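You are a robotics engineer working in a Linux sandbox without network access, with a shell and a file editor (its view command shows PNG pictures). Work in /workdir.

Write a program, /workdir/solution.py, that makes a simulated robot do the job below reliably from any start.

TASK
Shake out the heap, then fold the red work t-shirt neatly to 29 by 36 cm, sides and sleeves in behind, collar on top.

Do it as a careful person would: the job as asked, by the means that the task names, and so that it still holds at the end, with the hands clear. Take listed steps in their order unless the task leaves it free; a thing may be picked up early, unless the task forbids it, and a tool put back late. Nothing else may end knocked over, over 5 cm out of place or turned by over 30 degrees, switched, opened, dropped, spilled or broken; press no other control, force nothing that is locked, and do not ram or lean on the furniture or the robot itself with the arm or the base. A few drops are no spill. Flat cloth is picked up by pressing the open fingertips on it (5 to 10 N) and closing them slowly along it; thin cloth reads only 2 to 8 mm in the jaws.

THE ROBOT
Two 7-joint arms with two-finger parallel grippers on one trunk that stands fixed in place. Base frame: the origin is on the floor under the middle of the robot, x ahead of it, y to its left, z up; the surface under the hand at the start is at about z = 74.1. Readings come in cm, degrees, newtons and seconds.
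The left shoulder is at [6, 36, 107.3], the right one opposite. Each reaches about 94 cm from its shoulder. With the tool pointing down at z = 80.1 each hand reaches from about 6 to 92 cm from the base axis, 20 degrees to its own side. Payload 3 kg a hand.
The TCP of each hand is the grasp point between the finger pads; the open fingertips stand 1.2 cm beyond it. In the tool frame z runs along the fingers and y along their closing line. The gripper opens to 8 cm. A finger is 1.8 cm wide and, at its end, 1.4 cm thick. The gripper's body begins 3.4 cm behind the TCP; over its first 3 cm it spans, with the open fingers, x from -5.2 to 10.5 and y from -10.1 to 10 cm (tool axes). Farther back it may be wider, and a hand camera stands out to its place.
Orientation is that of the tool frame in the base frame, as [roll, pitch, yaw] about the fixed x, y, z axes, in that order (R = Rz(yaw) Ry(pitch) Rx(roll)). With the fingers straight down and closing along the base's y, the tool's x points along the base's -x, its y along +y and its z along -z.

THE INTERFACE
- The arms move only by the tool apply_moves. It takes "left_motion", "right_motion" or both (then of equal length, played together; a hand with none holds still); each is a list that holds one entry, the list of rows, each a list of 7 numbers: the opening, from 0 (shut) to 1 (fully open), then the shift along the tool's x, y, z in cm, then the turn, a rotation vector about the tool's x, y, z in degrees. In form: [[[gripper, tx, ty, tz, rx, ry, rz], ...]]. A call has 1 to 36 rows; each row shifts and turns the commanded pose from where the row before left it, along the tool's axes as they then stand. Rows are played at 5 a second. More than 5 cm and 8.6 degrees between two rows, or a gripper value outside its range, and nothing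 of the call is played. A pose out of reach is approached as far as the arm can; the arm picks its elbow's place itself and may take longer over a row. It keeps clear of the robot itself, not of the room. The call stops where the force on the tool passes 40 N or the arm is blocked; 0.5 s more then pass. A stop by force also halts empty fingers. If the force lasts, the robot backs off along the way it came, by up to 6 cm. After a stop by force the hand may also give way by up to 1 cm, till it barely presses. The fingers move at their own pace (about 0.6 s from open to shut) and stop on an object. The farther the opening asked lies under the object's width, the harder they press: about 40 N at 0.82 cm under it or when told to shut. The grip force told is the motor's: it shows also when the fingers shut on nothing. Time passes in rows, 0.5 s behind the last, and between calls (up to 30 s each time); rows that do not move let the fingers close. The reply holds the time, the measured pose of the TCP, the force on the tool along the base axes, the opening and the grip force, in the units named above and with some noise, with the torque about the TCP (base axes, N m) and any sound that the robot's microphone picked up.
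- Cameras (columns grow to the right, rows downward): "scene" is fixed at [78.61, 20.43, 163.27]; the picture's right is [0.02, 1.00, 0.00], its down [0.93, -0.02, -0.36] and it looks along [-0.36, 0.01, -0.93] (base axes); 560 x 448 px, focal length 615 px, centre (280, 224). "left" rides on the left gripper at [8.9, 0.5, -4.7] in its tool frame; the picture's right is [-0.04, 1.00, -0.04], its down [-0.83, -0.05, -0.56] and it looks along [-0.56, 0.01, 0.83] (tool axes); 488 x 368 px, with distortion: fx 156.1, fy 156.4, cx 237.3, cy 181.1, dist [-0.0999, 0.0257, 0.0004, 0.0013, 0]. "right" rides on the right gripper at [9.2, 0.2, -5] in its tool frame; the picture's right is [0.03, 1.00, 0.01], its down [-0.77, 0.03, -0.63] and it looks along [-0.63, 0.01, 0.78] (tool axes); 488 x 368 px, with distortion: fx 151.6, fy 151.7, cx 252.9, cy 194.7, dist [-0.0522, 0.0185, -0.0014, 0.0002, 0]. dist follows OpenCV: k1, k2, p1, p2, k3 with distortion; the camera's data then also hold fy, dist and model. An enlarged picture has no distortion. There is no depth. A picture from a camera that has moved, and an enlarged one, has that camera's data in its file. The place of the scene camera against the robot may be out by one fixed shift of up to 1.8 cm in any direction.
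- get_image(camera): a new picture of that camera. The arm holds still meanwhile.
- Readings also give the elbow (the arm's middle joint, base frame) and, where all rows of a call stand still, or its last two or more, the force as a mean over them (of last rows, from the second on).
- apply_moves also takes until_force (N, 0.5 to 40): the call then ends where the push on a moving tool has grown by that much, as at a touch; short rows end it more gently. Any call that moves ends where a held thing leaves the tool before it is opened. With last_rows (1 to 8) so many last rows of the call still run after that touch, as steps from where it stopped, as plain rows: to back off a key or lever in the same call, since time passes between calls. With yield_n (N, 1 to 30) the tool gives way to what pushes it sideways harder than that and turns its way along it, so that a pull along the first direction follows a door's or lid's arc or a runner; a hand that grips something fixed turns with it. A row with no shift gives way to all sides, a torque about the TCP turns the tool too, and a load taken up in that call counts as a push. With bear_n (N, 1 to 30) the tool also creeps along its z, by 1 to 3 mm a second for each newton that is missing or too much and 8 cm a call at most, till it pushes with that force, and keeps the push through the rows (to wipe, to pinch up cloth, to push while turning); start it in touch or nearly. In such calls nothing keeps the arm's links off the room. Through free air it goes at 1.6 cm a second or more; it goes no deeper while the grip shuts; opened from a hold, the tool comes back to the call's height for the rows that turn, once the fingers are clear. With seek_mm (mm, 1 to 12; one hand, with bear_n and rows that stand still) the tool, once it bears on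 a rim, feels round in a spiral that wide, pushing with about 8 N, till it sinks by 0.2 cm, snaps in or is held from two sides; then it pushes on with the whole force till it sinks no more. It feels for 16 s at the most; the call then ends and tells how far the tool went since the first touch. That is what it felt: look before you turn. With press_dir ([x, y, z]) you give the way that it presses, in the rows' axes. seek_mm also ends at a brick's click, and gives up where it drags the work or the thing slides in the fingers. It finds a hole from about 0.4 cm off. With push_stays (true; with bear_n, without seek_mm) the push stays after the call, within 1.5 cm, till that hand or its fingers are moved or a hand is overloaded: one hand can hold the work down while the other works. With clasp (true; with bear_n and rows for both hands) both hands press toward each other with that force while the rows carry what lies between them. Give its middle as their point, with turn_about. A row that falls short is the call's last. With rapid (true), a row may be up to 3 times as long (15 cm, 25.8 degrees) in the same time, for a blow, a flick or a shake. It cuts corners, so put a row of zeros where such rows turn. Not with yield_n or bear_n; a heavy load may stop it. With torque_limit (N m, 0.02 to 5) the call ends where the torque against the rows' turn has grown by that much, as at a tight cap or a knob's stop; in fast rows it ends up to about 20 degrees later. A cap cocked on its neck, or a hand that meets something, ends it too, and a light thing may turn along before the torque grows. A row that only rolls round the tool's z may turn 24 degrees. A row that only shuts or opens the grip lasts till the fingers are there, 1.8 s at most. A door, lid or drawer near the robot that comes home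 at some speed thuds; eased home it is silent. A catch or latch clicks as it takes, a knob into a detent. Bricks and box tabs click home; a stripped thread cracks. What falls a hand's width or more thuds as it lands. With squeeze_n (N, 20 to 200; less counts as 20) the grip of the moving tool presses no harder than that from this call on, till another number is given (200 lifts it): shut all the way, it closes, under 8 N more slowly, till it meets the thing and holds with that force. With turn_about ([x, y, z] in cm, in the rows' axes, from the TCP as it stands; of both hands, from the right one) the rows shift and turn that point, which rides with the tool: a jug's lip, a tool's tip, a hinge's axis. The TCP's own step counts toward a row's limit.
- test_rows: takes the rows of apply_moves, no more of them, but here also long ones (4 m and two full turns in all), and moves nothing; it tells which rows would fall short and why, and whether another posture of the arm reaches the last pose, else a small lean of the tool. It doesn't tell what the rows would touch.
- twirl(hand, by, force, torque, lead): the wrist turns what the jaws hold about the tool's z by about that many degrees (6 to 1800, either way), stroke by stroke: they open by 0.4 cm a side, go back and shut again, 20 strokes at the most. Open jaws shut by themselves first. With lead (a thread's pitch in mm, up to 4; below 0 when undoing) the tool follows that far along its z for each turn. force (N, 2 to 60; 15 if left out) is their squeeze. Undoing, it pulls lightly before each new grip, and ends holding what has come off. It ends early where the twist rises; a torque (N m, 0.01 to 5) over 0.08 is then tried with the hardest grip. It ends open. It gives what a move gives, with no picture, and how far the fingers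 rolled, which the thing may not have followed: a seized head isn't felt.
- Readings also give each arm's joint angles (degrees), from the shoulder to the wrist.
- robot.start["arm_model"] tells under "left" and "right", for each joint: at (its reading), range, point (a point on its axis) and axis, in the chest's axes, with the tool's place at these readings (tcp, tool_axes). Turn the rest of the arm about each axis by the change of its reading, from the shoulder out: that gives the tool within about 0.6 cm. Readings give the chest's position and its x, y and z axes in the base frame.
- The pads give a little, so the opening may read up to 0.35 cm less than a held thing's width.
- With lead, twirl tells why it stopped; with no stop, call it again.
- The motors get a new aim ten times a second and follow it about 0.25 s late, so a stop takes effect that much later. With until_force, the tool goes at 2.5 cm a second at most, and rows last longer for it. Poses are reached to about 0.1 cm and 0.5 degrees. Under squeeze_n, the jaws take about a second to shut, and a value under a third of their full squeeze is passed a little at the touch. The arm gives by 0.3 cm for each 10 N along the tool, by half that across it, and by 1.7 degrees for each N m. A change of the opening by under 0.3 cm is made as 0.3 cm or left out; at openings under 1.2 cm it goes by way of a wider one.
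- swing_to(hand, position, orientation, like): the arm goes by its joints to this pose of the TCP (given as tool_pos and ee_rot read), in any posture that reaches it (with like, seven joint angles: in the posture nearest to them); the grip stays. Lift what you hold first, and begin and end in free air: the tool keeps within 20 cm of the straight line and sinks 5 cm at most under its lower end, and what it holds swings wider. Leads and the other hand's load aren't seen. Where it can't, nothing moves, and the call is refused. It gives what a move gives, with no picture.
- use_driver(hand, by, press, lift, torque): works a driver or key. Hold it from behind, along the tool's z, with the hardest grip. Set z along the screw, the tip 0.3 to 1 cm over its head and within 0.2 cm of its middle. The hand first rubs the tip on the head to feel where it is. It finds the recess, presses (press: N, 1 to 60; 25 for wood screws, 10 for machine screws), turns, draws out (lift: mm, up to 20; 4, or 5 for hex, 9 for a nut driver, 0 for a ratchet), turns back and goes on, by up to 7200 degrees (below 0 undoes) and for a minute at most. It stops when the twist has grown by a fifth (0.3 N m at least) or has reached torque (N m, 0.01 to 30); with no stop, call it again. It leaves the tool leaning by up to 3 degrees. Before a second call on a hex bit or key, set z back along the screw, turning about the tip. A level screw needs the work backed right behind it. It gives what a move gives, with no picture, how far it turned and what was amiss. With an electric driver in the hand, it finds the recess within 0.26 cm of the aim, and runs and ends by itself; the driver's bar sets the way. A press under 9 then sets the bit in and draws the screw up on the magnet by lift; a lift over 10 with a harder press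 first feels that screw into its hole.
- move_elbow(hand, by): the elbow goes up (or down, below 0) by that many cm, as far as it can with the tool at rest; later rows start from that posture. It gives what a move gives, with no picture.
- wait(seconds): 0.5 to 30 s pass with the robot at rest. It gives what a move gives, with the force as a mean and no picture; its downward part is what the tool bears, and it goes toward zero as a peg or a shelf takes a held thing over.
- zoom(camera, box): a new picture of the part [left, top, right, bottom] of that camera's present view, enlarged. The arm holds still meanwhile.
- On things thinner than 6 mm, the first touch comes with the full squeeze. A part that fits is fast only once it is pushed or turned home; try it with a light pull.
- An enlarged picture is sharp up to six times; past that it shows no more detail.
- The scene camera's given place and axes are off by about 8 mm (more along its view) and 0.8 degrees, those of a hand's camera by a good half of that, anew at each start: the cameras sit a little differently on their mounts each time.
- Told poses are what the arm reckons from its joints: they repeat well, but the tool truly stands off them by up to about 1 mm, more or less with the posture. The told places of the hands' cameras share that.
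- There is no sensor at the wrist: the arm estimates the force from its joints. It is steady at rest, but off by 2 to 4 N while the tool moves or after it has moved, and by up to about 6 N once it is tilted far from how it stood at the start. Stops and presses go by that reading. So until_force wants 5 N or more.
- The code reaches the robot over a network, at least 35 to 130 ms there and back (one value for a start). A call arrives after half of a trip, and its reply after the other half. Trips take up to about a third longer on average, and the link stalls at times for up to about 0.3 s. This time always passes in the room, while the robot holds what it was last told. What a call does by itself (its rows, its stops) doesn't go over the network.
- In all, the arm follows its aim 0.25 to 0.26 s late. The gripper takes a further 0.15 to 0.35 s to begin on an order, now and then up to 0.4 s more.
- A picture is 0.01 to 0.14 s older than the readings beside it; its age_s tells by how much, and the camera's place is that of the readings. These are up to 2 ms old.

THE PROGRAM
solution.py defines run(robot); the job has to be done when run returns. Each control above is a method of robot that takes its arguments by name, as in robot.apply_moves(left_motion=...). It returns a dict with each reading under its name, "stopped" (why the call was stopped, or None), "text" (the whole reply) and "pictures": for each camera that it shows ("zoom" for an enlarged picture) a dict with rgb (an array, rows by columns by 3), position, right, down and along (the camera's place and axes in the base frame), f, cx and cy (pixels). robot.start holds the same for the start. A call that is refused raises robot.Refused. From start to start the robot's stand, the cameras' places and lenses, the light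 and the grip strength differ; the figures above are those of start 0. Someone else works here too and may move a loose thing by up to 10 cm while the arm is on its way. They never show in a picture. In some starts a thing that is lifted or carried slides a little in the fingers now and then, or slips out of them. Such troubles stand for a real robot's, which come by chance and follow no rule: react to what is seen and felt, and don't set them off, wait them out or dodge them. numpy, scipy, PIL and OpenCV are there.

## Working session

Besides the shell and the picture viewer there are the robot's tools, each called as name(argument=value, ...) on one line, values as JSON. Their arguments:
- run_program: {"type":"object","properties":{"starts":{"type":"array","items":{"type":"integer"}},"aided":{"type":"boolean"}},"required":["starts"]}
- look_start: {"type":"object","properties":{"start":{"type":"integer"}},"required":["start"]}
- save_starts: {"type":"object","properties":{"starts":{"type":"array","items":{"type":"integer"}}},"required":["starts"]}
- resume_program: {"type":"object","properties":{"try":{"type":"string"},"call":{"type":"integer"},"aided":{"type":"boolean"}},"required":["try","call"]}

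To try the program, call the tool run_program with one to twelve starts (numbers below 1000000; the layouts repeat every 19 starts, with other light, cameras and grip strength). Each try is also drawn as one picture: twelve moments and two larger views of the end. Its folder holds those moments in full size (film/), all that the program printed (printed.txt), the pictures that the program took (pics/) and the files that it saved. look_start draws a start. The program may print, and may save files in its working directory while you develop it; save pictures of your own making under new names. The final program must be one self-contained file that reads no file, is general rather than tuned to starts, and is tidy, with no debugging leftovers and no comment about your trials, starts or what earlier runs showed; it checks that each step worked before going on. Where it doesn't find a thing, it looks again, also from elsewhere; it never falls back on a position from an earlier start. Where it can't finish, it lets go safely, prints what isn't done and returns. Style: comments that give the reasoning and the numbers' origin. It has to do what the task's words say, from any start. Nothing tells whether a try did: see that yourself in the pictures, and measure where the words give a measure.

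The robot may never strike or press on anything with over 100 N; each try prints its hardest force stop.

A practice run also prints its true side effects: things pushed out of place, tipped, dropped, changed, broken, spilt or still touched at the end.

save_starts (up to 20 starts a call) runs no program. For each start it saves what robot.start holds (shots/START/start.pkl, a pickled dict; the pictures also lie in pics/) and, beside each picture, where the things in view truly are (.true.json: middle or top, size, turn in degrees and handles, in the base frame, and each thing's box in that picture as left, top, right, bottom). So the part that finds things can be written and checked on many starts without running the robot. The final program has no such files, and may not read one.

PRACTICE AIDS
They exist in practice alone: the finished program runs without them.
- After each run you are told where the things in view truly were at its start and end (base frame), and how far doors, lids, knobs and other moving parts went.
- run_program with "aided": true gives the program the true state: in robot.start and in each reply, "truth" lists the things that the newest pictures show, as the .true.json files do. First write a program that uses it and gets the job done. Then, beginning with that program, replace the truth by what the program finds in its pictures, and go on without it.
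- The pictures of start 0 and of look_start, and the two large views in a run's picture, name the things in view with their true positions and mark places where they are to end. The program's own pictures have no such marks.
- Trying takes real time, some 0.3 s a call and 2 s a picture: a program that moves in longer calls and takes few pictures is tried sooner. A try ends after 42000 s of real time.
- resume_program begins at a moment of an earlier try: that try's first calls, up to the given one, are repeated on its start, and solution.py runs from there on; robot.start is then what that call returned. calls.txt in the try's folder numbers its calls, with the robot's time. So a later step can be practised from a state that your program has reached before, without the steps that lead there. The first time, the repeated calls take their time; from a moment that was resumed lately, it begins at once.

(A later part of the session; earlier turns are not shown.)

View /workdir/view/a.png

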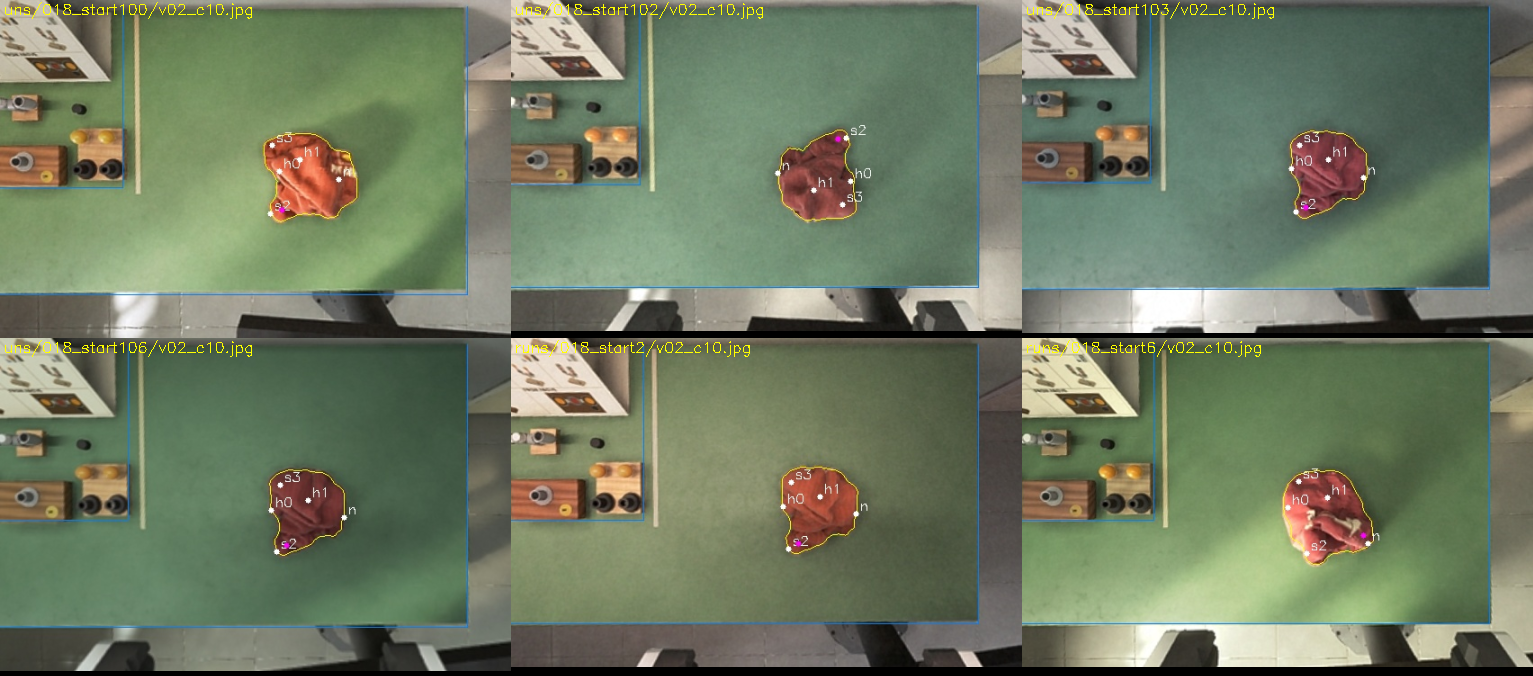

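```bash
cd /workdir && cat build.sh && wc -l src/*.py && ls runs | tail -15
```

```text
#!/bin/sh
cd /workdir && cat src/a_core.py src/b_eyes.py src/c_shirt.py src/d_job.py "$@" src/z_debug.py > solution.py && python -m py_compile solution.py
  277 src/a_core.py
  129 src/b_eyes.py
  147 src/c_shirt.py
  529 src/d_job.py
   80 src/z_debug.py
 1162 total
015_start9
016_start111
017_start11
018_start100
018_start102
018_start103
018_start106
018_start107
018_start112
018_start114
018_start119
018_start14
018_start2
018_start6
018_start9
```

```bash
cd /workdir && cat src/a_core.py
```

```text
"""Shakes out a heaped t-shirt and folds it to 29 by 36 cm, sides and sleeves behind, collar on top.

1. Shake out. The left hand lifts the heap by one tip and shakes it; the right hand takes the end that
   hung lowest, and the shirt is shaken between both and laid down.
2. Spread. A pattern of the shirt is fitted to its outline. It is lifted by the hem's corner and the
   shoulder of one side, shaken and laid flat, till it lies smooth with the print on its chest up.
3. Fold. Cloth that is lifted along a line hangs folded there, and can be laid down with either part
   underneath. So the hem's half goes behind, and then each side with its sleeve, while the front stays
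   on top: the finished packet needs no turning over.

Lengths are in cm and angles in degrees.
"""
import cv2
import numpy as np
from scipy import ndimage, optimize
from scipy.spatial.transform import Rotation

HANDS = ("left", "right")
SHOULDER = {"left": np.array([6.0, 36.0, 107.3]), "right": np.array([6.0, -36.0, 107.3])}
NOMINAL_TOP = 74.1      # told height of the table; the true one is felt at the start
TIP = 1.2               # the fingertips stand this far beyond the TCP
JAW = 8.0               # full opening
PX = 4.0                # pixels per cm in the top views


class Mishap(Exception):
    """A step went wrong: the hands let go, and a new look decides how to go on."""


# ---------------------------------------------------------------- geometry

def turn(axis, degrees):
    return Rotation.from_euler(axis, degrees, degrees=True).as_matrix()


def unit(v):
    return np.asarray(v, float) / max(np.linalg.norm(v), 1e-9)


def heading(v):
    return float(np.degrees(np.arctan2(v[1], v[0])))


def along(degrees):
    return np.array([np.cos(np.radians(degrees)), np.sin(np.radians(degrees))])


def wrap(degrees, period=360.0):
    return (degrees + period / 2) % period - period / 2


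def tool(yaw=0.0, lean=0.0, toward=None):
    """Tool axes: fingers down, closing across the heading `yaw`, the camera behind them,
    and then the fingertips swung out by `lean` toward a heading (`yaw` if none is given)."""
    toward = yaw if toward is None else toward
    return turn("z", toward) @ turn("y", -lean) @ turn("z", yaw - toward) @ np.diag([-1.0, 1.0, -1.0])


class Frame:
    """Axes of the table: origin at the front right corner of its top, x into its depth,
    y along its front edge to the left, z up. All planning is done in these axes."""

    def __init__(self, origin, yaw):
        self.origin, self.axes = np.array(origin, float), turn("z", yaw)

    def to_base(self, p):
        return np.asarray(p, float) @ self.axes.T + self.origin

    def from_base(self, p):
        return (np.asarray(p, float) - self.origin) @ self.axes


# ---------------------------------------------------------------- pictures

def project(camera, points):
    """Pixels of base-frame points; points that the lens can't show land outside the picture."""
    d = np.asarray(points, float) - camera["position"]
    depth = np.maximum(d @ camera["along"], 1e-3)
    x, y = d @ camera["right"] / depth, d @ camera["down"] / depth
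    r2 = np.minimum(x * x + y * y, 9.0)
    k1, k2, p1, p2, k3 = (0,) * 5 if camera.get("dist") is None else camera["dist"]
    radial = 1 + k1 * r2 + k2 * r2 ** 2 + k3 * r2 ** 3
    x, y = (x * radial + 2 * p1 * x * y + p2 * (r2 + 2 * x * x),
            y * radial + p1 * (r2 + 2 * y * y) + 2 * p2 * x * y)
    pixels = np.stack([camera["cx"] + camera["f"] * x - 0.5,
                       camera["cy"] + camera.get("fy", camera["f"]) * y - 0.5], -1)
    pixels[r2 >= 9.0] = -100
    return pixels


def sample(picture, points):
    """The picture's colours at a grid of base-frame points, and which of them it shows."""
    pixels = project(picture, points).astype(np.float32)
    rows, columns = picture["rgb"].shape[:2]
    seen = (pixels >= 0).all(-1) & (pixels[..., 0] <= columns - 1) & (pixels[..., 1] <= rows - 1)
    rgb = cv2.remap(np.ascontiguousarray(picture["rgb"]), pixels[..., 0], pixels[..., 1], cv2.INTER_LINEAR,
                    borderMode=cv2.BORDER_REPLICATE)
    return rgb, seen


def chroma(rgb):
    """Redness and greenness as log ratios: shade drops out, and a colour cast is a mere offset."""
    log = np.log(cv2.GaussianBlur(rgb.astype(np.float32), (0, 0), 0.8) + 4.0)
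    return np.stack([log[..., 0] - log[..., 1], log[..., 1] - (log[..., 0] + log[..., 2]) / 2], -1)


def disc(radius_cm):
    size = 2 * int(round(radius_cm * PX)) + 1
    return cv2.getStructuringElement(cv2.MORPH_ELLIPSE, (size, size))


def morph(mask, operation, radius_cm):
    return cv2.morphologyEx(mask.astype(np.uint8), operation, disc(radius_cm)) > 0


def signed_distance(mask):
    """Distance to the mask's outline in cm: above 0 inside, below 0 outside."""
    return np.where(mask, ndimage.distance_transform_edt(mask) - 0.5, 0.5 - ndimage.distance_transform_edt(~mask)) / PX


def largest(mask, weight=None):
    """The connected part of a mask with the most pixels (or the most weight)."""
    labels, count = ndimage.label(mask)
    if count == 0:
        return mask
    sums = ndimage.sum(mask if weight is None else weight, labels, np.arange(1, count + 1))
    return labels == 1 + np.argmax(sums)


class Grid:
    """A raster over a plane, PX cells to the cm: rows along the first axis, columns along the second."""

    def __init__(self, low, high):
        self.low = np.array(low, float)
        self.x, self.y = np.meshgrid(*(np.arange(a, b, 1 / PX) for a, b in zip(low, high)), indexing="ij")
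        self.shape = self.x.shape

    def level(self, z):
        return np.stack([self.x, self.y, np.full(self.shape, float(z))], -1)

    def points(self, mask):
        return np.argwhere(mask) / PX + self.low

    def at(self, image, points):
        cells = (np.asarray(points, float).reshape(-1, 2) - self.low) * PX
        return ndimage.map_coordinates(image, cells.T, output=float, order=1, mode="nearest")

    def outline(self, mask):
        contours, _ = cv2.findContours(mask.astype(np.uint8), cv2.RETR_EXTERNAL, cv2.CHAIN_APPROX_NONE)
        return max(contours, key=len)[:, 0, ::-1] / PX + self.low

    def fill(self, polygon):
        cells = np.round((np.asarray(polygon) - self.low)[:, ::-1] * PX).astype(np.int32)
        return cv2.fillPoly(np.zeros(self.shape, np.uint8), [cells], 1) > 0


# ---------------------------------------------------------------- arms

class Arms:
    """Moves the hands through poses given in the table's axes."""

    def __init__(self, robot):
        self.robot, self.state = robot, robot.start
        self.frame = Frame([0, 0, NOMINAL_TOP], 0.0)
        self.opening = {hand: JAW for hand in HANDS}
        self.aims = {}      # commanded poses in the base frame, where known: rows count from these

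    def call(self, name, **arguments):
        try:
            reply = getattr(self.robot, name)(**arguments)
        except self.robot.Refused as refusal:
            raise Mishap(f"{name} was refused ({refusal})") from refusal
        self.state = {**self.state, **reply}        # a one-handed call tells of that hand alone
        return reply

    def position(self, hand):
        return self.frame.from_base(self.state[hand + "_tool_pos"])

    def axes(self, hand):
        return self.frame.axes.T @ turn("xyz", self.state[hand + "_ee_rot"])

    def aim(self, hand):
        """The pose that the hand is told to hold. After a stop, that is the measured one."""
        if hand not in self.aims:
            return self.position(hand), self.axes(hand)
        return self.frame.from_base(self.aims[hand][0]), self.frame.axes.T @ self.aims[hand][1]

    def gap(self, hand):
        return self.state[hand + "_finger_gap"]

    def shoulder(self, hand):
        return self.frame.from_base(SHOULDER[hand])

    def outward(self, hand, point):
        """Heading from the hand's shoulder to a point."""
        return heading(np.asarray(point)[:2] - self.shoulder(hand)[:2])

    def spare_reach(self, hand, point, axes):
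        """How many cm the arm has left at a pose. From arm_model: the wrist lies 20.7 cm behind the
        TCP and 8.8 cm to the side, and 71.9 cm from the shoulder when the arm is quite straight."""
        d = np.asarray(point) - 20.7 * axes[:, 2] - self.shoulder(hand)
        axial = d @ axes[:, 2]
        return 70.0 - np.hypot(axial, np.linalg.norm(d - axial * axes[:, 2]) - 8.8)

    def track(self, waypoints, step):
        """One pose a row for each hand named. A waypoint maps a hand to a dict with any of
        at, axes and opening; it may also set its own step (cm a row) and least number of rows."""
        now = {hand: dict(zip(("at", "axes"), self.aim(hand)), opening=self.opening[hand])
               for hand in HANDS if any(hand in waypoint for waypoint in waypoints)}
        poses = {hand: [] for hand in now}
        for waypoint in waypoints:
            goal = {hand: {**now[hand], **waypoint.get(hand, {})} for hand in now}
            shift = {hand: np.asarray(goal[hand]["at"], float) - now[hand]["at"] for hand in now}
            spin = {hand: Rotation.from_matrix(now[hand]["axes"].T @ goal[hand]["axes"]).as_rotvec() for hand in now}
            # The interface allows 8.6 degrees for each 5 cm of a row: a radian weighs as 34 cm.
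            length = max(max(np.linalg.norm(shift[hand]), 34 * np.linalg.norm(spin[hand])) for hand in now)
            count = max(waypoint.get("rows", 1), int(np.ceil(length / waypoint.get("step", step))))
            for hand in now:
                poses[hand] += [(now[hand]["at"] + shift[hand] * k / count,
                                 now[hand]["axes"] @ Rotation.from_rotvec(spin[hand] * k / count).as_matrix(),
                                 goal[hand]["opening"]) for k in range(1, count + 1)]
            now = goal
        return poses

    def rows(self, hand, poses):
        (at, axes), rows = self.aim(hand), []
        for next_at, next_axes, opening in poses:
            spin = Rotation.from_matrix(axes.T @ next_axes).as_rotvec(degrees=True)
            rows.append(np.round([opening / JAW, *(axes.T @ (next_at - at)), *spin], 4).tolist())
            at, axes = next_at, next_axes
        return rows

    def play(self, *waypoints, step=4.8, **options):
        """Plays the waypoints, 36 rows a call. Returns why they ended early, or None."""
        poses = self.track(waypoints, step)
        for first in range(0, len(next(iter(poses.values()))), 36):
            part = {hand: poses[hand][first:first + 36] for hand in poses}
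            rows = {hand: self.rows(hand, part[hand]) for hand in part}
            table = np.concatenate(list(rows.values()))
            rapid = (np.linalg.norm(table[:, 1:4], axis=1).max() > 4.99
                     or np.linalg.norm(table[:, 4:], axis=1).max() > 8.55)
            reply = self.call("apply_moves", **{hand + "_motion": [rows[hand]] for hand in rows},
                              **options, **({"rapid": True} if rapid else {}))
            # A row out of reach ends a two-handed call without a stop.
            short = any(np.linalg.norm(part[hand][-1][0] - self.position(hand)) > (3 if rapid else 1.5) for hand in part)
            for hand in part:
                at, axes, self.opening[hand] = part[hand][-1]
                self.aims[hand] = self.frame.to_base(at), self.frame.axes @ axes
                if short or reply["stopped"]:
                    del self.aims[hand]
            if short or reply["stopped"]:
                return reply["stopped"] or "a hand fell short of its aim"
        return None

    def move(self, *waypoints, **options):
        """Plays waypoints that have to be reached."""
        why = self.play(*waypoints, **options)
        if why:
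            raise Mishap(why)

    def swing(self, hand, at, axes):
        """Takes an empty hand to a pose by its joints, into the plain elbow-up posture.
        That also undoes whatever the elbow has drifted to during earlier rows."""
        at, axes = self.frame.to_base(at), self.frame.axes @ axes
        outward = heading(at - SHOULDER[hand])
        sign = -1 if hand == "left" else 1          # the arms are mirror images
        roll = wrap(-sign * (heading(axes[:, 1]) - 90 - outward) + 45) - 45     # its range is -209 to 119
        # The search for a way is a random one, so a refusal is worth another try.
        for _ in range(4):
            try:
                self.call("swing_to", hand=hand, position=at.tolist(), like=[sign * outward, 0, 0, 110, 0, 60, roll],
                          orientation=Rotation.from_matrix(axes).as_euler("xyz", degrees=True).tolist())
            except Mishap:
                continue
            self.aims[hand] = at, axes
            return
        raise Mishap(f"the {hand} arm finds no way")
```

```bash
cd /workdir && cat src/b_eyes.py src/c_shirt.py
```

```text
# ---------------------------------------------------------------- seeing

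RED = 0.28          # redness over grey: halfway between the shirt's, about 0.7, and the green mat's, about -0.2
LEAST_AREA = 150    # cm2 of red that count as the shirt; a tight heap covers three times as much


class View:
    """The table from above: its colours, the shirt's outline and the pale print on it."""

    def __init__(self, grid, rgb, cloth, pale):
        self.grid, self.rgb, self.cloth, self.pale = grid, rgb, cloth, pale
        self.points = grid.points(cloth)
        self.area = len(self.points) / PX ** 2
        self.depth = signed_distance(cloth)
        self.face_up = pale.sum() / PX ** 2 > 40       # half the print on the chest


class Eyes:
    """The hands' cameras. The fixed camera shows only a part of the table and is often behind an arm."""

    def __init__(self, arms):
        self.arms, self.mount, self.grey = arms, {}, {}
        for hand in HANDS:
            picture = arms.state["pictures"][hand]
            axes = turn("xyz", arms.state[hand + "_ee_rot"])
            self.mount[hand] = {**picture, **{key: np.asarray(picture[key]) @ axes for key in ("right", "down", "along")},
                                "position": (np.asarray(picture["position"]) - arms.state[hand + "_tool_pos"]) @ axes}
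            # The white gripper fills the picture's lowest rows: it tells this camera's colour cast.
            self.grey[hand] = np.median(chroma(picture["rgb"])[-15:, 100:-100], axis=(0, 1))
        self.deep = self.clutter = self.grid = None

    def camera(self, hand):
        """The hand's camera as it stands now, in the base frame."""
        axes, mount = turn("xyz", self.arms.state[hand + "_ee_rot"]), self.mount[hand]
        return {**mount, **{key: axes @ mount[key] for key in ("right", "down", "along")},
                "position": axes @ mount["position"] + self.arms.state[hand + "_tool_pos"]}

    def colours(self, hand, points):
        """Takes an enlarged picture of a grid of points: their colours, chroma over grey, and which are seen."""
        points = self.arms.frame.to_base(points)
        size = np.array(self.mount[hand]["rgb"].shape[1::-1])
        pixels = project({**self.camera(hand), "dist": None}, points[::8, ::8]).reshape(-1, 2)
        pixels = pixels[((pixels >= 0) & (pixels < size)).all(1)]
        box = [*np.maximum(pixels.min(0) - 6, 0), *np.minimum(pixels.max(0) + 6, size)] if len(pixels) > 20 else [0, 0, *size]
        picture = self.arms.call("zoom", camera=hand, box=[int(b) for b in box])["pictures"]["zoom"]
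        rgb, seen = sample(picture, points)
        return rgb, chroma(rgb) - self.grey[hand], seen

    def survey(self):
        """Finds the table's edges and the corner where other things stand, and sets the table's axes.
        Returns False if no heap on a mat is in view."""
        grid = Grid((5, -55), (135, 125))
        _, tint, seen = self.colours("left", grid.level(0))
        heap = largest(morph(seen & (tint[..., 0] > RED), cv2.MORPH_OPEN, 2.0))
        if heap.sum() < LEAST_AREA * PX ** 2:
            return False
        near = morph(heap, cv2.MORPH_DILATE, 5.0)
        mat = np.median(tint[morph(near, cv2.MORPH_DILATE, 8.0) & ~near], axis=0)
        likeness = np.where(near, 1, np.clip(tint @ mat / (mat @ mat), 0, 1) * seen)
        middle = grid.points(heap).mean(0)

        # Turned the right way, the mat's edges are the sharpest steps in the means of rows and columns.
        local = Grid((-62, -62), (62, 62))
        ticks, band, best = local.x[:, 0], np.abs(local.x[:, 0]) < 22, None
        for yaw in np.arange(-25, 25.1, 0.5):
            axes = turn("z", yaw)[:2, :2]
            steps = []
            for x, y in ((local.x[:, band][:, ::4], local.y[:, band][:, ::4]), (local.x[band][::4].T, local.y[band][::4].T)):
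                profile = grid.at(likeness, np.stack([x, y], -1) @ axes.T + middle).reshape(x.shape).mean(1)
                steps.append(ndimage.gaussian_filter1d(profile, 2.0, order=1))
            edges = [steps[0] * (ticks < 0), steps[1] * (ticks < 0), -steps[0] * (ticks > 0)]
            score = sum(edge.max() for edge in edges)
            if best is None or score > best[0]:
                best = score, yaw, axes, [ticks[edge.argmax()] for edge in edges]
        _, yaw, axes, (front, right, back) = best
        corner = middle + axes @ [front, right]
        self.deep = back - front
        if self.deep < 66:      # no room for the shirt, and so more likely a shadow's edge than the table's
            return False

        # Whatever else is on the table stands at the back left; keep the front right corner of that area.
        other = (grid.points(morph(seen & (likeness < 0.1), cv2.MORPH_OPEN, 1.0)) - corner) @ axes
        other = other[(other[:, 0] > 5) & (other[:, 0] < self.deep - 5) & (other[:, 1] > 25 - right)]
        self.clutter = other.min(0) if len(other) else np.array([self.deep, 120.0])
        self.arms.frame = Frame([*corner, NOMINAL_TOP], yaw)
        self.grid = Grid((-12, -12), (self.deep + 2, 130))
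        return True

    def top_view(self, hand="left", grid=None):
        """What lies on the table, as that hand sees it from where it is."""
        grid = grid or self.grid
        rgb, tint, seen = self.colours(hand, grid.level(0.5))
        free = seen & (grid.x < self.deep) & ~((grid.x > self.clutter[0] - 2) & (grid.y > self.clutter[1] - 2))
        red = morph(free & (tint[..., 0] > RED), cv2.MORPH_OPEN, 0.3)
        top = free & (grid.x > 1) & (grid.y > 1) & (grid.x < self.deep - 2)
        bare = top & ~morph(red, cv2.MORPH_DILATE, 2.0)
        mat = np.median(tint[bare], axis=0) if bare.any() else np.array([-0.25, 0.2])
        green = tint @ mat / (mat @ mat) > 0.5
        # The print is neither red nor green, and counts as cloth where red lies round it.
        cloth = red | (top & ~green & ndimage.binary_fill_holes(morph(red, cv2.MORPH_CLOSE, 4.0)))
        cloth = largest(morph(cloth, cv2.MORPH_OPEN, 0.5), red)
        cloth |= ndimage.binary_fill_holes(cloth) & ~morph(green, cv2.MORPH_OPEN, 0.8)
        pale = morph(cloth, cv2.MORPH_ERODE, 0.8)
        if pale.any():      # sun makes the cloth brighter too, but only the print is also less red
            pale &= (tint[..., 0] < 0.6 * np.median(tint[pale][:, 0])) & (rgb[..., 1] > 1.3 * np.median(rgb[pale][:, 1]))
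        return View(grid, rgb, cloth, pale)

    def red_in_air(self, hand, grid, origin, axes):
        """Where a camera sees red on a plane in the air. The bar is higher here, since there is wood behind."""
        _, tint, seen = self.colours(hand, origin + np.stack([grid.x, grid.y], -1) @ axes)
        return morph(seen & (tint[..., 0] > RED + 0.1), cv2.MORPH_OPEN, 0.5)

    def hanging_length(self):
        """How far cloth hangs down from the left hand, as the right camera sees it on an upright plane there."""
        top = self.arms.position("left")
        sight = heading(top - self.arms.frame.from_base(self.camera("right")["position"]))
        grid = Grid((-25, -5), (25, top[2] + 15))
        red = self.red_in_air("right", grid, top, [[*along(sight + 90), 0], [0, 0, -1]])
        if not red.any():
            raise Mishap("nothing is seen hanging from the left hand")
        return grid.points(largest(morph(red, cv2.MORPH_CLOSE, 1.0)))[:, 1].max()

    def cloth_on(self, hand):
        """Whether a hand's camera sees red on or between its own fingers, as much as would cover a pad."""
        red = self.red_in_air(hand, Grid((-7, -2), (7, 4)), self.arms.position(hand), self.arms.axes(hand).T[1:])
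        log("  ONFINGERS", hand, red.sum() / PX ** 2)
        return red.sum() / PX ** 2 > 3


# ---------------------------------------------------------------- the shirt's shape

# Half the outline of the t-shirt lying flat, in cm across from its middle and up from the hem.
HEM, ARMPIT, CUFF, SLEEVE, NECK = (22.5, 0.0), (23.0, 39.8), (28.3, 40.3), (35.8, 54.0), (7.7, 69.3)
HALF = np.array([HEM, ARMPIT, CUFF, SLEEVE, NECK, (3.5, 67.4)])
PATTERN = np.concatenate([HALF, HALF[::-1] * [-1, 1]])
PATTERN_AREA = cv2.contourArea(PATTERN.astype(np.float32))
DIAGONAL = 80.0     # the longest line in it: from a sleeve's tip to the opposite corner of the hem


def resample(polygon, spacing):
    """Evenly spaced points round a closed polygon."""
    closed = np.concatenate([polygon, polygon[:1]])
    run = np.concatenate([[0], np.cumsum(np.linalg.norm(np.diff(closed, axis=0), axis=1))])
    stations = np.arange(0, run[-1], spacing)
    return np.stack([np.interp(stations, run, closed[:, k]) for k in (0, 1)], -1)


PATTERN_GRID = Grid((-70, -35), (70, 105))
PATTERN_DEPTH = signed_distance(PATTERN_GRID.fill(PATTERN))
PATTERN_RIM = np.concatenate([PATTERN, resample(PATTERN, 3.0)])


class Layout:
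    """The shirt lying flat but for one straight crease that runs roughly along the table's front edge.
    Parameters: the hem's middle (2), the heading from hem to collar, the size,
    the crease's distance from the origin and the heading of its normal, which points to the cloth."""

    def __init__(self, parameters):
        self.parameters = np.asarray(parameters, float)
        x, y, self.heading, self.size, self.offset, normal = parameters
        self.origin, self.normal = np.array([x, y]), along(normal)
        self.axes = np.stack([along(self.heading - 90), along(self.heading)])
        self.misfit = np.inf

    def spread(self, points):
        """Where points of the pattern would lie without the crease."""
        return self.origin + self.size * np.asarray(points, float) @ self.axes

    def to_pattern(self, points):
        return (np.asarray(points, float) - self.origin) @ self.axes.T / self.size

    def beyond(self, points):
        """Distance of table points from the crease, on the cloth's side."""
        return np.asarray(points) @ self.normal - self.offset

    def mirror(self, points):
        return points - 2 * self.beyond(points)[..., None] * self.normal

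    def place(self, points):
        """Where points of the pattern lie."""
        flat = self.spread(points)
        return np.where(self.beyond(flat)[..., None] < 0, self.mirror(flat), flat)

    def errors(self, view, outline):
        """How far the seen outline is from the modelled one, and how far the model sticks out of the cloth."""
        inside = np.maximum(*(PATTERN_GRID.at(PATTERN_DEPTH, self.to_pattern(points))
                              for points in (outline, self.mirror(outline))))
        return np.concatenate([np.minimum(inside, self.beyond(outline)),
                               np.minimum(view.grid.at(view.depth, self.place(PATTERN_RIM)), 0)])


def straight_side(outline, facing):
    """The line along the longest straight stretch of one side of an outline: its distance from the origin
    and the heading of its normal, which points into the cloth and lies within 30 degrees of `facing`."""
    def support(normal):
        distance = outline @ along(normal)
        return distance < np.percentile(distance, 8) + 1.5
    normal = max(facing + np.arange(-30.0, 31.0), key=lambda normal: support(normal).sum())
    line = cv2.fitLine(outline[support(normal)].astype(np.float32), cv2.DIST_L1, 0, 0.01, 0.01).ravel()
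    normal += wrap(heading(line[:2]) - 90 - normal, 180)
    return float(line[2:] @ along(normal)), normal


def fit_layouts(view):
    """The layouts that explain the outline, best first: a coarse search over all headings and
    crease positions, and then least squares from the best few."""
    outline = resample(view.grid.outline(view.cloth), 2.0)
    offset, normal = straight_side(outline, 0)
    out, side = along(normal), along(normal + 90)
    middle = (np.max(outline @ side) + np.min(outline @ side)) / 2
    reach = np.max(outline @ out)
    guesses = []
    for angle in range(0, 360, 6):
        corners = Layout([0, 0, angle, 1, 0, 0]).spread(PATTERN)
        # The part that lies farthest from the crease is taken as the unfolded one.
        start = ((reach - np.max(corners @ out)) * out
                 + (middle - (np.max(corners @ side) + np.min(corners @ side)) / 2) * side)
        options = [Layout([*(start + a * out + b * side), angle, 1, offset, normal])
                   for a in (-2, 0, 2, 5) for b in (-4, -2, 0, 2, 4)]
        costs = [np.minimum(np.abs(option.errors(view, outline)), 4).mean() for option in options]
        guesses.append((min(costs), options[int(np.argmin(costs))].parameters))

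    def residuals(parameters):
        # Sizes differ by some percent only. Many small terms keep the robust loss from discounting that.
        return np.append(Layout(parameters).errors(view, outline), np.full(100, 7 * (parameters[3] - 1)))

    layouts = []
    for _, guess in sorted(guesses, key=lambda guess: guess[0])[:8]:
        layout = Layout(optimize.least_squares(residuals, guess, loss="cauchy", f_scale=0.7,
                                               x_scale=[1, 1, 2, 0.03, 1, 1], max_nfev=40).x)
        layout.misfit = np.minimum(np.abs(layout.errors(view, outline)), 4).mean()
        layouts.append(layout)
    # Wrinkles and a curled corner move the outline by about 1 cm in the mean; a tangle misses by twice that.
    layouts.sort(key=lambda layout: layout.misfit)
    return [layout for layout in layouts if layout.misfit < min(1.25, layouts[0].misfit + 0.15)]


class Flat:
    """The shirt spread out with its collar to the left, measured from its hem and its two sides."""

    def __init__(self, view):
        outline = resample(view.grid.outline(view.cloth), 1.0)
        self.hem, self.heading = straight_side(outline, 90)
        up = outline @ along(self.heading) - self.hem
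        body = outline[(up > 4) & (up < ARMPIT[1] - 6)]
        self.length, self.width = up.max(), np.ptp(body @ along(self.heading - 90))
        self.skew = max(abs(wrap(straight_side(body, facing)[1] + 90 - self.heading, 180)) for facing in (0, 180))
        self.openness = view.area / PATTERN_AREA
        log("  FLAT", np.array([self.hem, self.heading, self.length, self.width, self.skew]), round(self.openness, 3))

    def is_smooth(self, off):
        """Whether it lies well enough to be folded, if its measures may be off by that share.
        The sleeve on the side that was held lies on the body, so 0.95 is about as open as it gets."""
        return (self.openness > 0.95 - off and self.skew < 90 * off
                and abs(self.width - 2 * HEM[0]) < off * NECK[1] and abs(self.length - NECK[1]) < off * NECK[1])


class Packet:
    """The shirt folded in half with that crease at the back, measured from the crease and the print's middle."""

    def __init__(self, view):
        outline = resample(view.grid.outline(view.cloth), 0.5)
        offset, self.heading = straight_side(outline, 180)
        self.axes = np.stack([along(self.heading - 90), along(self.heading)])      # to the left, to the collar
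        middle = np.median((view.grid.points(view.pale) if view.face_up else view.points) @ self.axes[0])
        self.origin = np.array([middle, offset]) @ self.axes
        x, y = ((outline - self.origin) @ self.axes.T).T
        self.length = y.max()
        breadth = min(np.ptp(outline @ along(self.heading - angle)) for angle in range(84, 97))
        self.width = breadth - 0.8      # seen from above its left side, the 2 cm high folds show that much wider
        self.fill = view.area / (breadth * self.length)
        flanks = x[np.abs(y / self.length - 0.45) < 0.3]        # between the crease's corners and the shoulders
        self.sides = {1: np.percentile(flanks, 75), -1: -np.percentile(flanks, 25)}
        log("  PACKET", self.origin, np.array([self.heading, self.length, self.width, *self.sides.values()]), "fill", round(self.fill, 2))
```

```bash
cd /workdir && sed -n 1,270p src/d_job.py
```

```text
# ---------------------------------------------------------------- where to pinch
# A grip is a point on the table and the heading of the pleat that the fingers gather there.

def tip(view, direction):
    """The grip on the cloth's outermost point toward a heading: 3 cm in, where both fingertips find cloth."""
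    if view.area == 0:
        raise Mishap("no cloth is in view")
    end = view.points[np.argmax(view.points @ along(direction))]
    inward = unit(view.points[np.linalg.norm(view.points - end, axis=1) < 7].mean(0) - end)
    return end + 3.0 * inward, heading(inward)


def side_grips(view, layout, side):
    """Grips on one side of the shirt, the right hand's on the hem's corner and the left hand's on the
    shoulder; held by these, it hangs open like a flag. None if either is hidden."""
    corner = layout.place([side * HEM[0], 0])
    shoulder = [side * 22.0, np.interp(22.0, *zip(NECK, SLEEVE)) - 2.8]     # over the side seam, just inside the edge
    twin = layout.to_pattern(layout.mirror(layout.spread(shoulder)))        # what the crease lays on the same spot
    shoulder = layout.place(shoulder)
    # A corner at the crease is the shirt's right end; one across from the crease is its back right corner.
    right = tip(view, -45 if layout.beyond(corner) > 20 else -90)
    if (np.linalg.norm(right[0] - corner) > 16 or layout.beyond(shoulder) < 15
            or PATTERN_GRID.at(PATTERN_DEPTH, twin)[0] > -1.5 or view.grid.at(view.depth, shoulder)[0] < -3):
        return None
    rim = view.grid.points(np.abs(view.depth - 2.5) < 0.2)                  # half a pinch inside the outline
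    left = rim[np.argmin(np.linalg.norm(rim - shoulder, axis=1))]
    line = left - right[0]                                                  # 56 cm long in the pattern
    if not (40 < np.linalg.norm(line) < 70 and 20 < heading(line) < 130):   # else the arms would cross
        return None
    return {"left": (left, heading(line)), "right": (right[0], heading(line) if layout.beyond(corner) > 20 else right[1])}


def line_grips(view, point, yaw):
    """Grips on both ends of a fold line across the cloth; its heading points to the left hand's end."""
    line = point + np.arange(-100, 100, 0.1)[:, None] * along(yaw)
    line = line[(view.grid.at(view.depth, line) > 2.2) & (line.min(1) > 2)]     # on the cloth, and on the table
    if len(line) < 300:
        raise Mishap("the fold line crosses less than 30 cm of cloth")
    return {"left": (line[-1], yaw), "right": (line[0], yaw)}


def span(points):
    """How far apart the hands' points lie, seen from above."""
    return float(np.linalg.norm(np.subtract(points["left"], points["right"])[:2]))


def crowded(points):
    """Whether the hands are so nearly one behind the other that the arms are in each other's way:
    a gripper is 20 cm wide, and wants some room."""
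    return len(points) == 2 and points["left"][1] - points["right"][1] < 28


# ---------------------------------------------------------------- handling cloth

PINCH = 5.0         # opening for a pinch: it gathers a pleat half as high, about the length of the pads
HOLDING = 0.08      # least gap that tells of cloth in the jaws: empty they read 0, with thin cloth 0.2 to 0.8
BOTH_HALVES = 0.41  # the gap grows by 0.12 for each ply in the pleat: two read about 0.35, three 0.47
RAPID = 14.5        # cm a row for shakes; the interface allows 15
LOW = TIP + 1.0     # height of the TCP when cloth is put down: the fingertips stay 1 cm off the table
HOMES = {"left": (26, 62), "right": (22, 22)}       # in easy reach; what falls from there stays on the table


class Hands:
    """Pinching, carrying, laying down and letting go of cloth."""

    def __init__(self, arms):
        self.arms = arms
        self.used = set()       # the hands that have reached for cloth since they were last seen empty

    def yaws(self):
        return {hand: heading(self.arms.axes(hand)[:, 1]) - 90 for hand in HANDS}

    def places(self):
        return {hand: self.arms.position(hand)[:2] for hand in HANDS}

    def grip_axes(self, hand, point, yaw, least_lean=0):
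        """Tool axes for a grip, or None if it is off the table or out of reach. Far out the tool has to lean,
        by 20 degrees at most so that its camera clears the table, and last of all to turn outward."""
        out = self.arms.outward(hand, point)
        for lean, share in ((0, 1), (5, 1), (10, 1), (15, 1), (20, 1), (20, 0.6), (20, 0.3), (20, 0)):
            axes = tool(out + share * wrap(yaw - out, 180), max(lean, least_lean))
            if min(point) > 0.5 and self.arms.spare_reach(hand, [*point, TIP], axes) > 0:
                return axes
        return None

    def can_pinch(self, grips):
        return all(self.grip_axes(hand, *grips[hand]) is not None for hand in grips)

    def carry(self, hand, point, yaw=None, least_lean=0):
        """The pose in which a hand holds cloth at a point. From about the shoulder's height up, and far out,
        the tool leans outward: that keeps the wrist within its range and adds to the reach."""
        out = self.arms.outward(hand, point)
        yaw = out if yaw is None else yaw
        for lean in np.arange(max(np.clip(point[2] - 28, 0, 75), least_lean), 91, 5):
            if self.arms.spare_reach(hand, point, tool(yaw, lean, out)) > 1.5:
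                break
        return dict(at=np.array(point, float), axes=tool(yaw, lean, out), lean=lean)

    def holding(self, points, yaws=None, **pace):
        """A waypoint that holds cloth at a point for each hand named."""
        return {**{hand: self.carry(hand, points[hand], yaws and yaws[hand]) for hand in points}, **pace}

    def farthest(self, hand, start, ahead, distance, height):
        """The point so far ahead of a start, or the last one before it that is in reach and over the table."""
        for out in np.arange(distance, -0.1, -0.5):
            point = [*(start + out * ahead), height]
            if point[0] >= 2 and self.arms.spare_reach(hand, point, self.carry(hand, point)["axes"]) > 1:
                break
        return point

    def stations(self, points):
        """Places near the points where a swing may begin or end: 18 cm or more above the table,
        with each arm clear of the other, and neither folded up nor stretched."""
        stations = {}
        for hand, point in points.items():
            shoulder = self.arms.shoulder(hand)[:2]
            out = point[:2] - shoulder + [0, {"left": 14, "right": -22}[hand] if crowded(points) else 0]
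            stations[hand] = np.array([*(shoulder + np.clip(np.linalg.norm(out), 40, 72) * unit(out)), max(point[2], 18)])
        return stations

    def pinch(self, grips):
        """Brings each hand named above its grip, and takes the cloth there."""
        points = {hand: grips[hand][0] for hand in grips}
        # Close behind the left hand, the right one leans its wrist out from under the left forearm.
        leans = {"left": 0, "right": 20 if crowded(points) and span(points) < 32 else 0}
        axes = {hand: self.grip_axes(hand, *grips[hand], leans[hand]) for hand in grips}
        if any(axes[hand] is None for hand in grips):
            raise Mishap("a place to pinch is out of reach")
        self.used.update(grips)
        stations = self.stations({hand: [*points[hand], 22] for hand in grips})
        for hand in sorted(grips, reverse=True):        # the right hand first: the left arm may come above it
            self.arms.swing(hand, stations[hand], axes[hand])
        self.gather(points, axes)

    def pinch_again(self, hand, point):
        """Smooths out the pleat that a hand has just gathered, by opening on it, and gathers a new one close by."""
        self.arms.play(*({hand: dict(opening=gap)} for gap in (1.8, 3.4, PINCH)))
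        self.gather({hand: point}, {hand: self.arms.aim(hand)[1]})

    def gather(self, points, axes):
        """Presses the open fingertips on the cloth and closes them slowly along it."""
        arms = self.arms
        # Heights of the TCP at which the fingertips, 1.8 cm wide, just touch the table.
        floor = {hand: TIP * abs(axes[hand][2, 2]) + 0.9 * abs(axes[hand][2, 0]) for hand in points}

        def above(hand, distance, **more):
            return dict(at=np.array([*points[hand], floor[hand]]) - distance * axes[hand][:, 2], **more)

        def clearance(hand):
            return arms.position(hand)[2] - floor[hand]

        arms.move({hand: above(hand, 9, opening=PINCH) for hand in points})
        arms.play({hand: above(hand, 0.9) for hand in points})
        # The arm gives 0.3 cm for 10 N, so aiming at the table presses flat cloth with about 7 N.
        # Where thicker cloth ends the call early, each hand goes on by that much give at most.
        if arms.play({hand: above(hand, 0.03) for hand in points}, step=0.3, until_force=9):
            arms.play({hand: above(hand, max(clearance(hand) - 0.35, 0.03)) for hand in points})
        # Fingers must not scrape along the bare table: where no cloth holds them off it, they hover.
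        bare = [hand for hand in points if clearance(hand) < 0.11]
        if bare:
            log("  BARE", bare)
            arms.play({hand: above(hand, 0.18) for hand in bare})
        if arms.play(*({hand: dict(opening=gap) for hand in points} for gap in (3.4, 1.8, 0))):
            # A stop by force halts the fingers: ease off, and give them 0.8 s to shut.
            arms.play({hand: dict(at=arms.position(hand) + [0, 0, 0.1], opening=0) for hand in points}, {"rows": 4})
        self.check_hold(points)

    def check_hold(self, hands):
        for hand in hands:
            if self.arms.gap(hand) < HOLDING:
                raise Mishap(f"the {hand} hand holds no cloth")

    def release(self, hands):
        """Opens the fingers and lifts them clear. They open fully only on the way up, so as not to push the cloth."""
        arms = self.arms

        def back(distance, opening):
            return {hand: dict(at=arms.position(hand) - distance * arms.axes(hand)[:, 2], opening=opening) for hand in hands}

        arms.play({hand: dict(opening=3.5) for hand in hands})
        stations = self.stations({hand: arms.position(hand) for hand in hands})
        arms.play(back(2.5, 3.5), back(4, JAW), back(5, JAW), {**{hand: dict(at=stations[hand]) for hand in hands}, "step": 8})

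    def shake(self, pose):
        """Waypoints for two quick jerks down and up again; each pauses for a row, or its corner would be cut."""
        return [{**{hand: dict(at=pose[hand]["at"] - [0, 0, drop]) for hand in HANDS if hand in pose}, "step": RAPID}
                for drop in (12, 12, 0, 0, 12, 12, 0, 0)]

    def hang(self, depth, longest, middle, yaws=None):
        """Lifts cloth that hangs `depth` from both hands so high that a shake clears the table, draws its top edge
        taut (to `longest` at most) and shakes it. Returns how far apart the hands then are."""
        arms = self.arms
        width = span(self.places()) - 2         # slack on the way up, while the tools lean

        def pose(height, **pace):
            points = {"left": [22, middle + width / 2, height], "right": [22, middle - width / 2, height]}
            return self.holding(points, yaws, **pace)

        arms.move({hand: dict(at=arms.position(hand) - 4 * arms.axes(hand)[:, 2]) for hand in HANDS},
                  pose(30, step=7), pose(depth + 14, step=9))
        self.check_hold(HANDS)
        # 6 N is about the least pull that the arms can feel; by then they have gone 1.5 cm too far.
        pull = np.array([0, max(longest - width, 2) / 2, 0])
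        arms.play({"left": dict(at=arms.aim("left")[0] + pull), "right": dict(at=arms.aim("right")[0] - pull)},
                  step=0.5, until_force=6)
        self.check_hold(HANDS)
        log("  TAUT", round(width, 1), round(span(self.places()), 1))
        width = max(width, span(self.places()) - 1.5)
        arms.move(pose(depth + 14), *self.shake(pose(depth + 14)))
        return width

    def fling(self, ends, ahead, depth, yaws=None):
        """Lays down what hangs `depth` from both hands, and lets go of it at the ends. The hands swing it ahead and
        drop for two rows, a third of its period, so that its lower edge lands at the far end of the swing.
        Then they come back and down at about 45 degrees, which pays the cloth out flat."""
        top, throw = 1.16 * depth, depth + 1.5
        back = np.linspace((throw - 3.5, top - 13), (4, 5), round(depth / 9) + 1)
        path = [(throw, top, 9), (throw - 1.5, top - 5.5, RAPID), *((*point, RAPID) for point in back), (0, LOW, 3)]
        waypoints = []
        for out, height, step in path:
            # A tool rights itself by 18 degrees a row at most: more would add rows and spoil the timing.
            waypoints.append({"step": step, **{
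                hand: self.carry(hand, self.farthest(hand, ends[hand], ahead, out, height), yaws and yaws[hand],
                                 waypoints[-1][hand]["lean"] - 18 if waypoints else 0) for hand in HANDS}})
            log("    LAY", *(np.append(waypoints[-1][hand]["at"], waypoints[-1][hand]["lean"]) for hand in HANDS))
        self.arms.move(*waypoints)
        self.check_hold(HANDS)
        self.release(HANDS)

    def let_go(self):
        """Lowers whatever the hands hold onto the table, opens them and takes each to its own side."""
        arms = self.arms
        holders = [hand for hand in HANDS if HOLDING < arms.gap(hand) < 2.5 and arms.position(hand)[2] > 8]
        if any(arms.position(hand)[2] > 30 for hand in holders):
            arms.play(self.holding({hand: [*HOMES[hand], arms.position(hand)[2]] for hand in holders}),
                      self.holding({hand: [*HOMES[hand], 8] for hand in holders}), step=7)
        elif holders:
            arms.play(self.holding({hand: [*arms.position(hand)[:2], 8] for hand in holders}, self.yaws()))
        if self.used:
            self.release(self.used)
            arms.play(self.holding({hand: [*HOMES[hand], 35] for hand in self.used}), step=7)


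# ---------------------------------------------------------------- the job

WIDTH, LENGTH = 29.0, 36.0
SLACK = 0.6         # what the pinches leave in the first side's fold, till the second fold draws it out
MOST_STEPS = 60     # the job takes 6 or 7 steps if each works at once; the rest is for doing them again
LOOSE, SPREAD, HALVED, HALF_TUCKED, FOLDED = "loose", "spread out", "folded in half", "folded but for one side", "folded"


class Job:
    """Looks at the shirt before each step, and goes on only if the step before has left it as it should."""

    def __init__(self, robot):
        self.arms = Arms(robot)
        self.eyes = Eyes(self.arms)
        self.hands = Hands(self.arms)
        self.table_known = False
        self.stage = LOOSE
        self.steps = 0
        self.shakes = self.spreads = self.mishaps = 0       # in a row

    @property
    def off(self):
        """By what share a measure may be off: 6 percent, and one more for each ten steps gone by,
        since starting again gets less and less worth its while."""
        return 0.06 + self.steps / 1000
```

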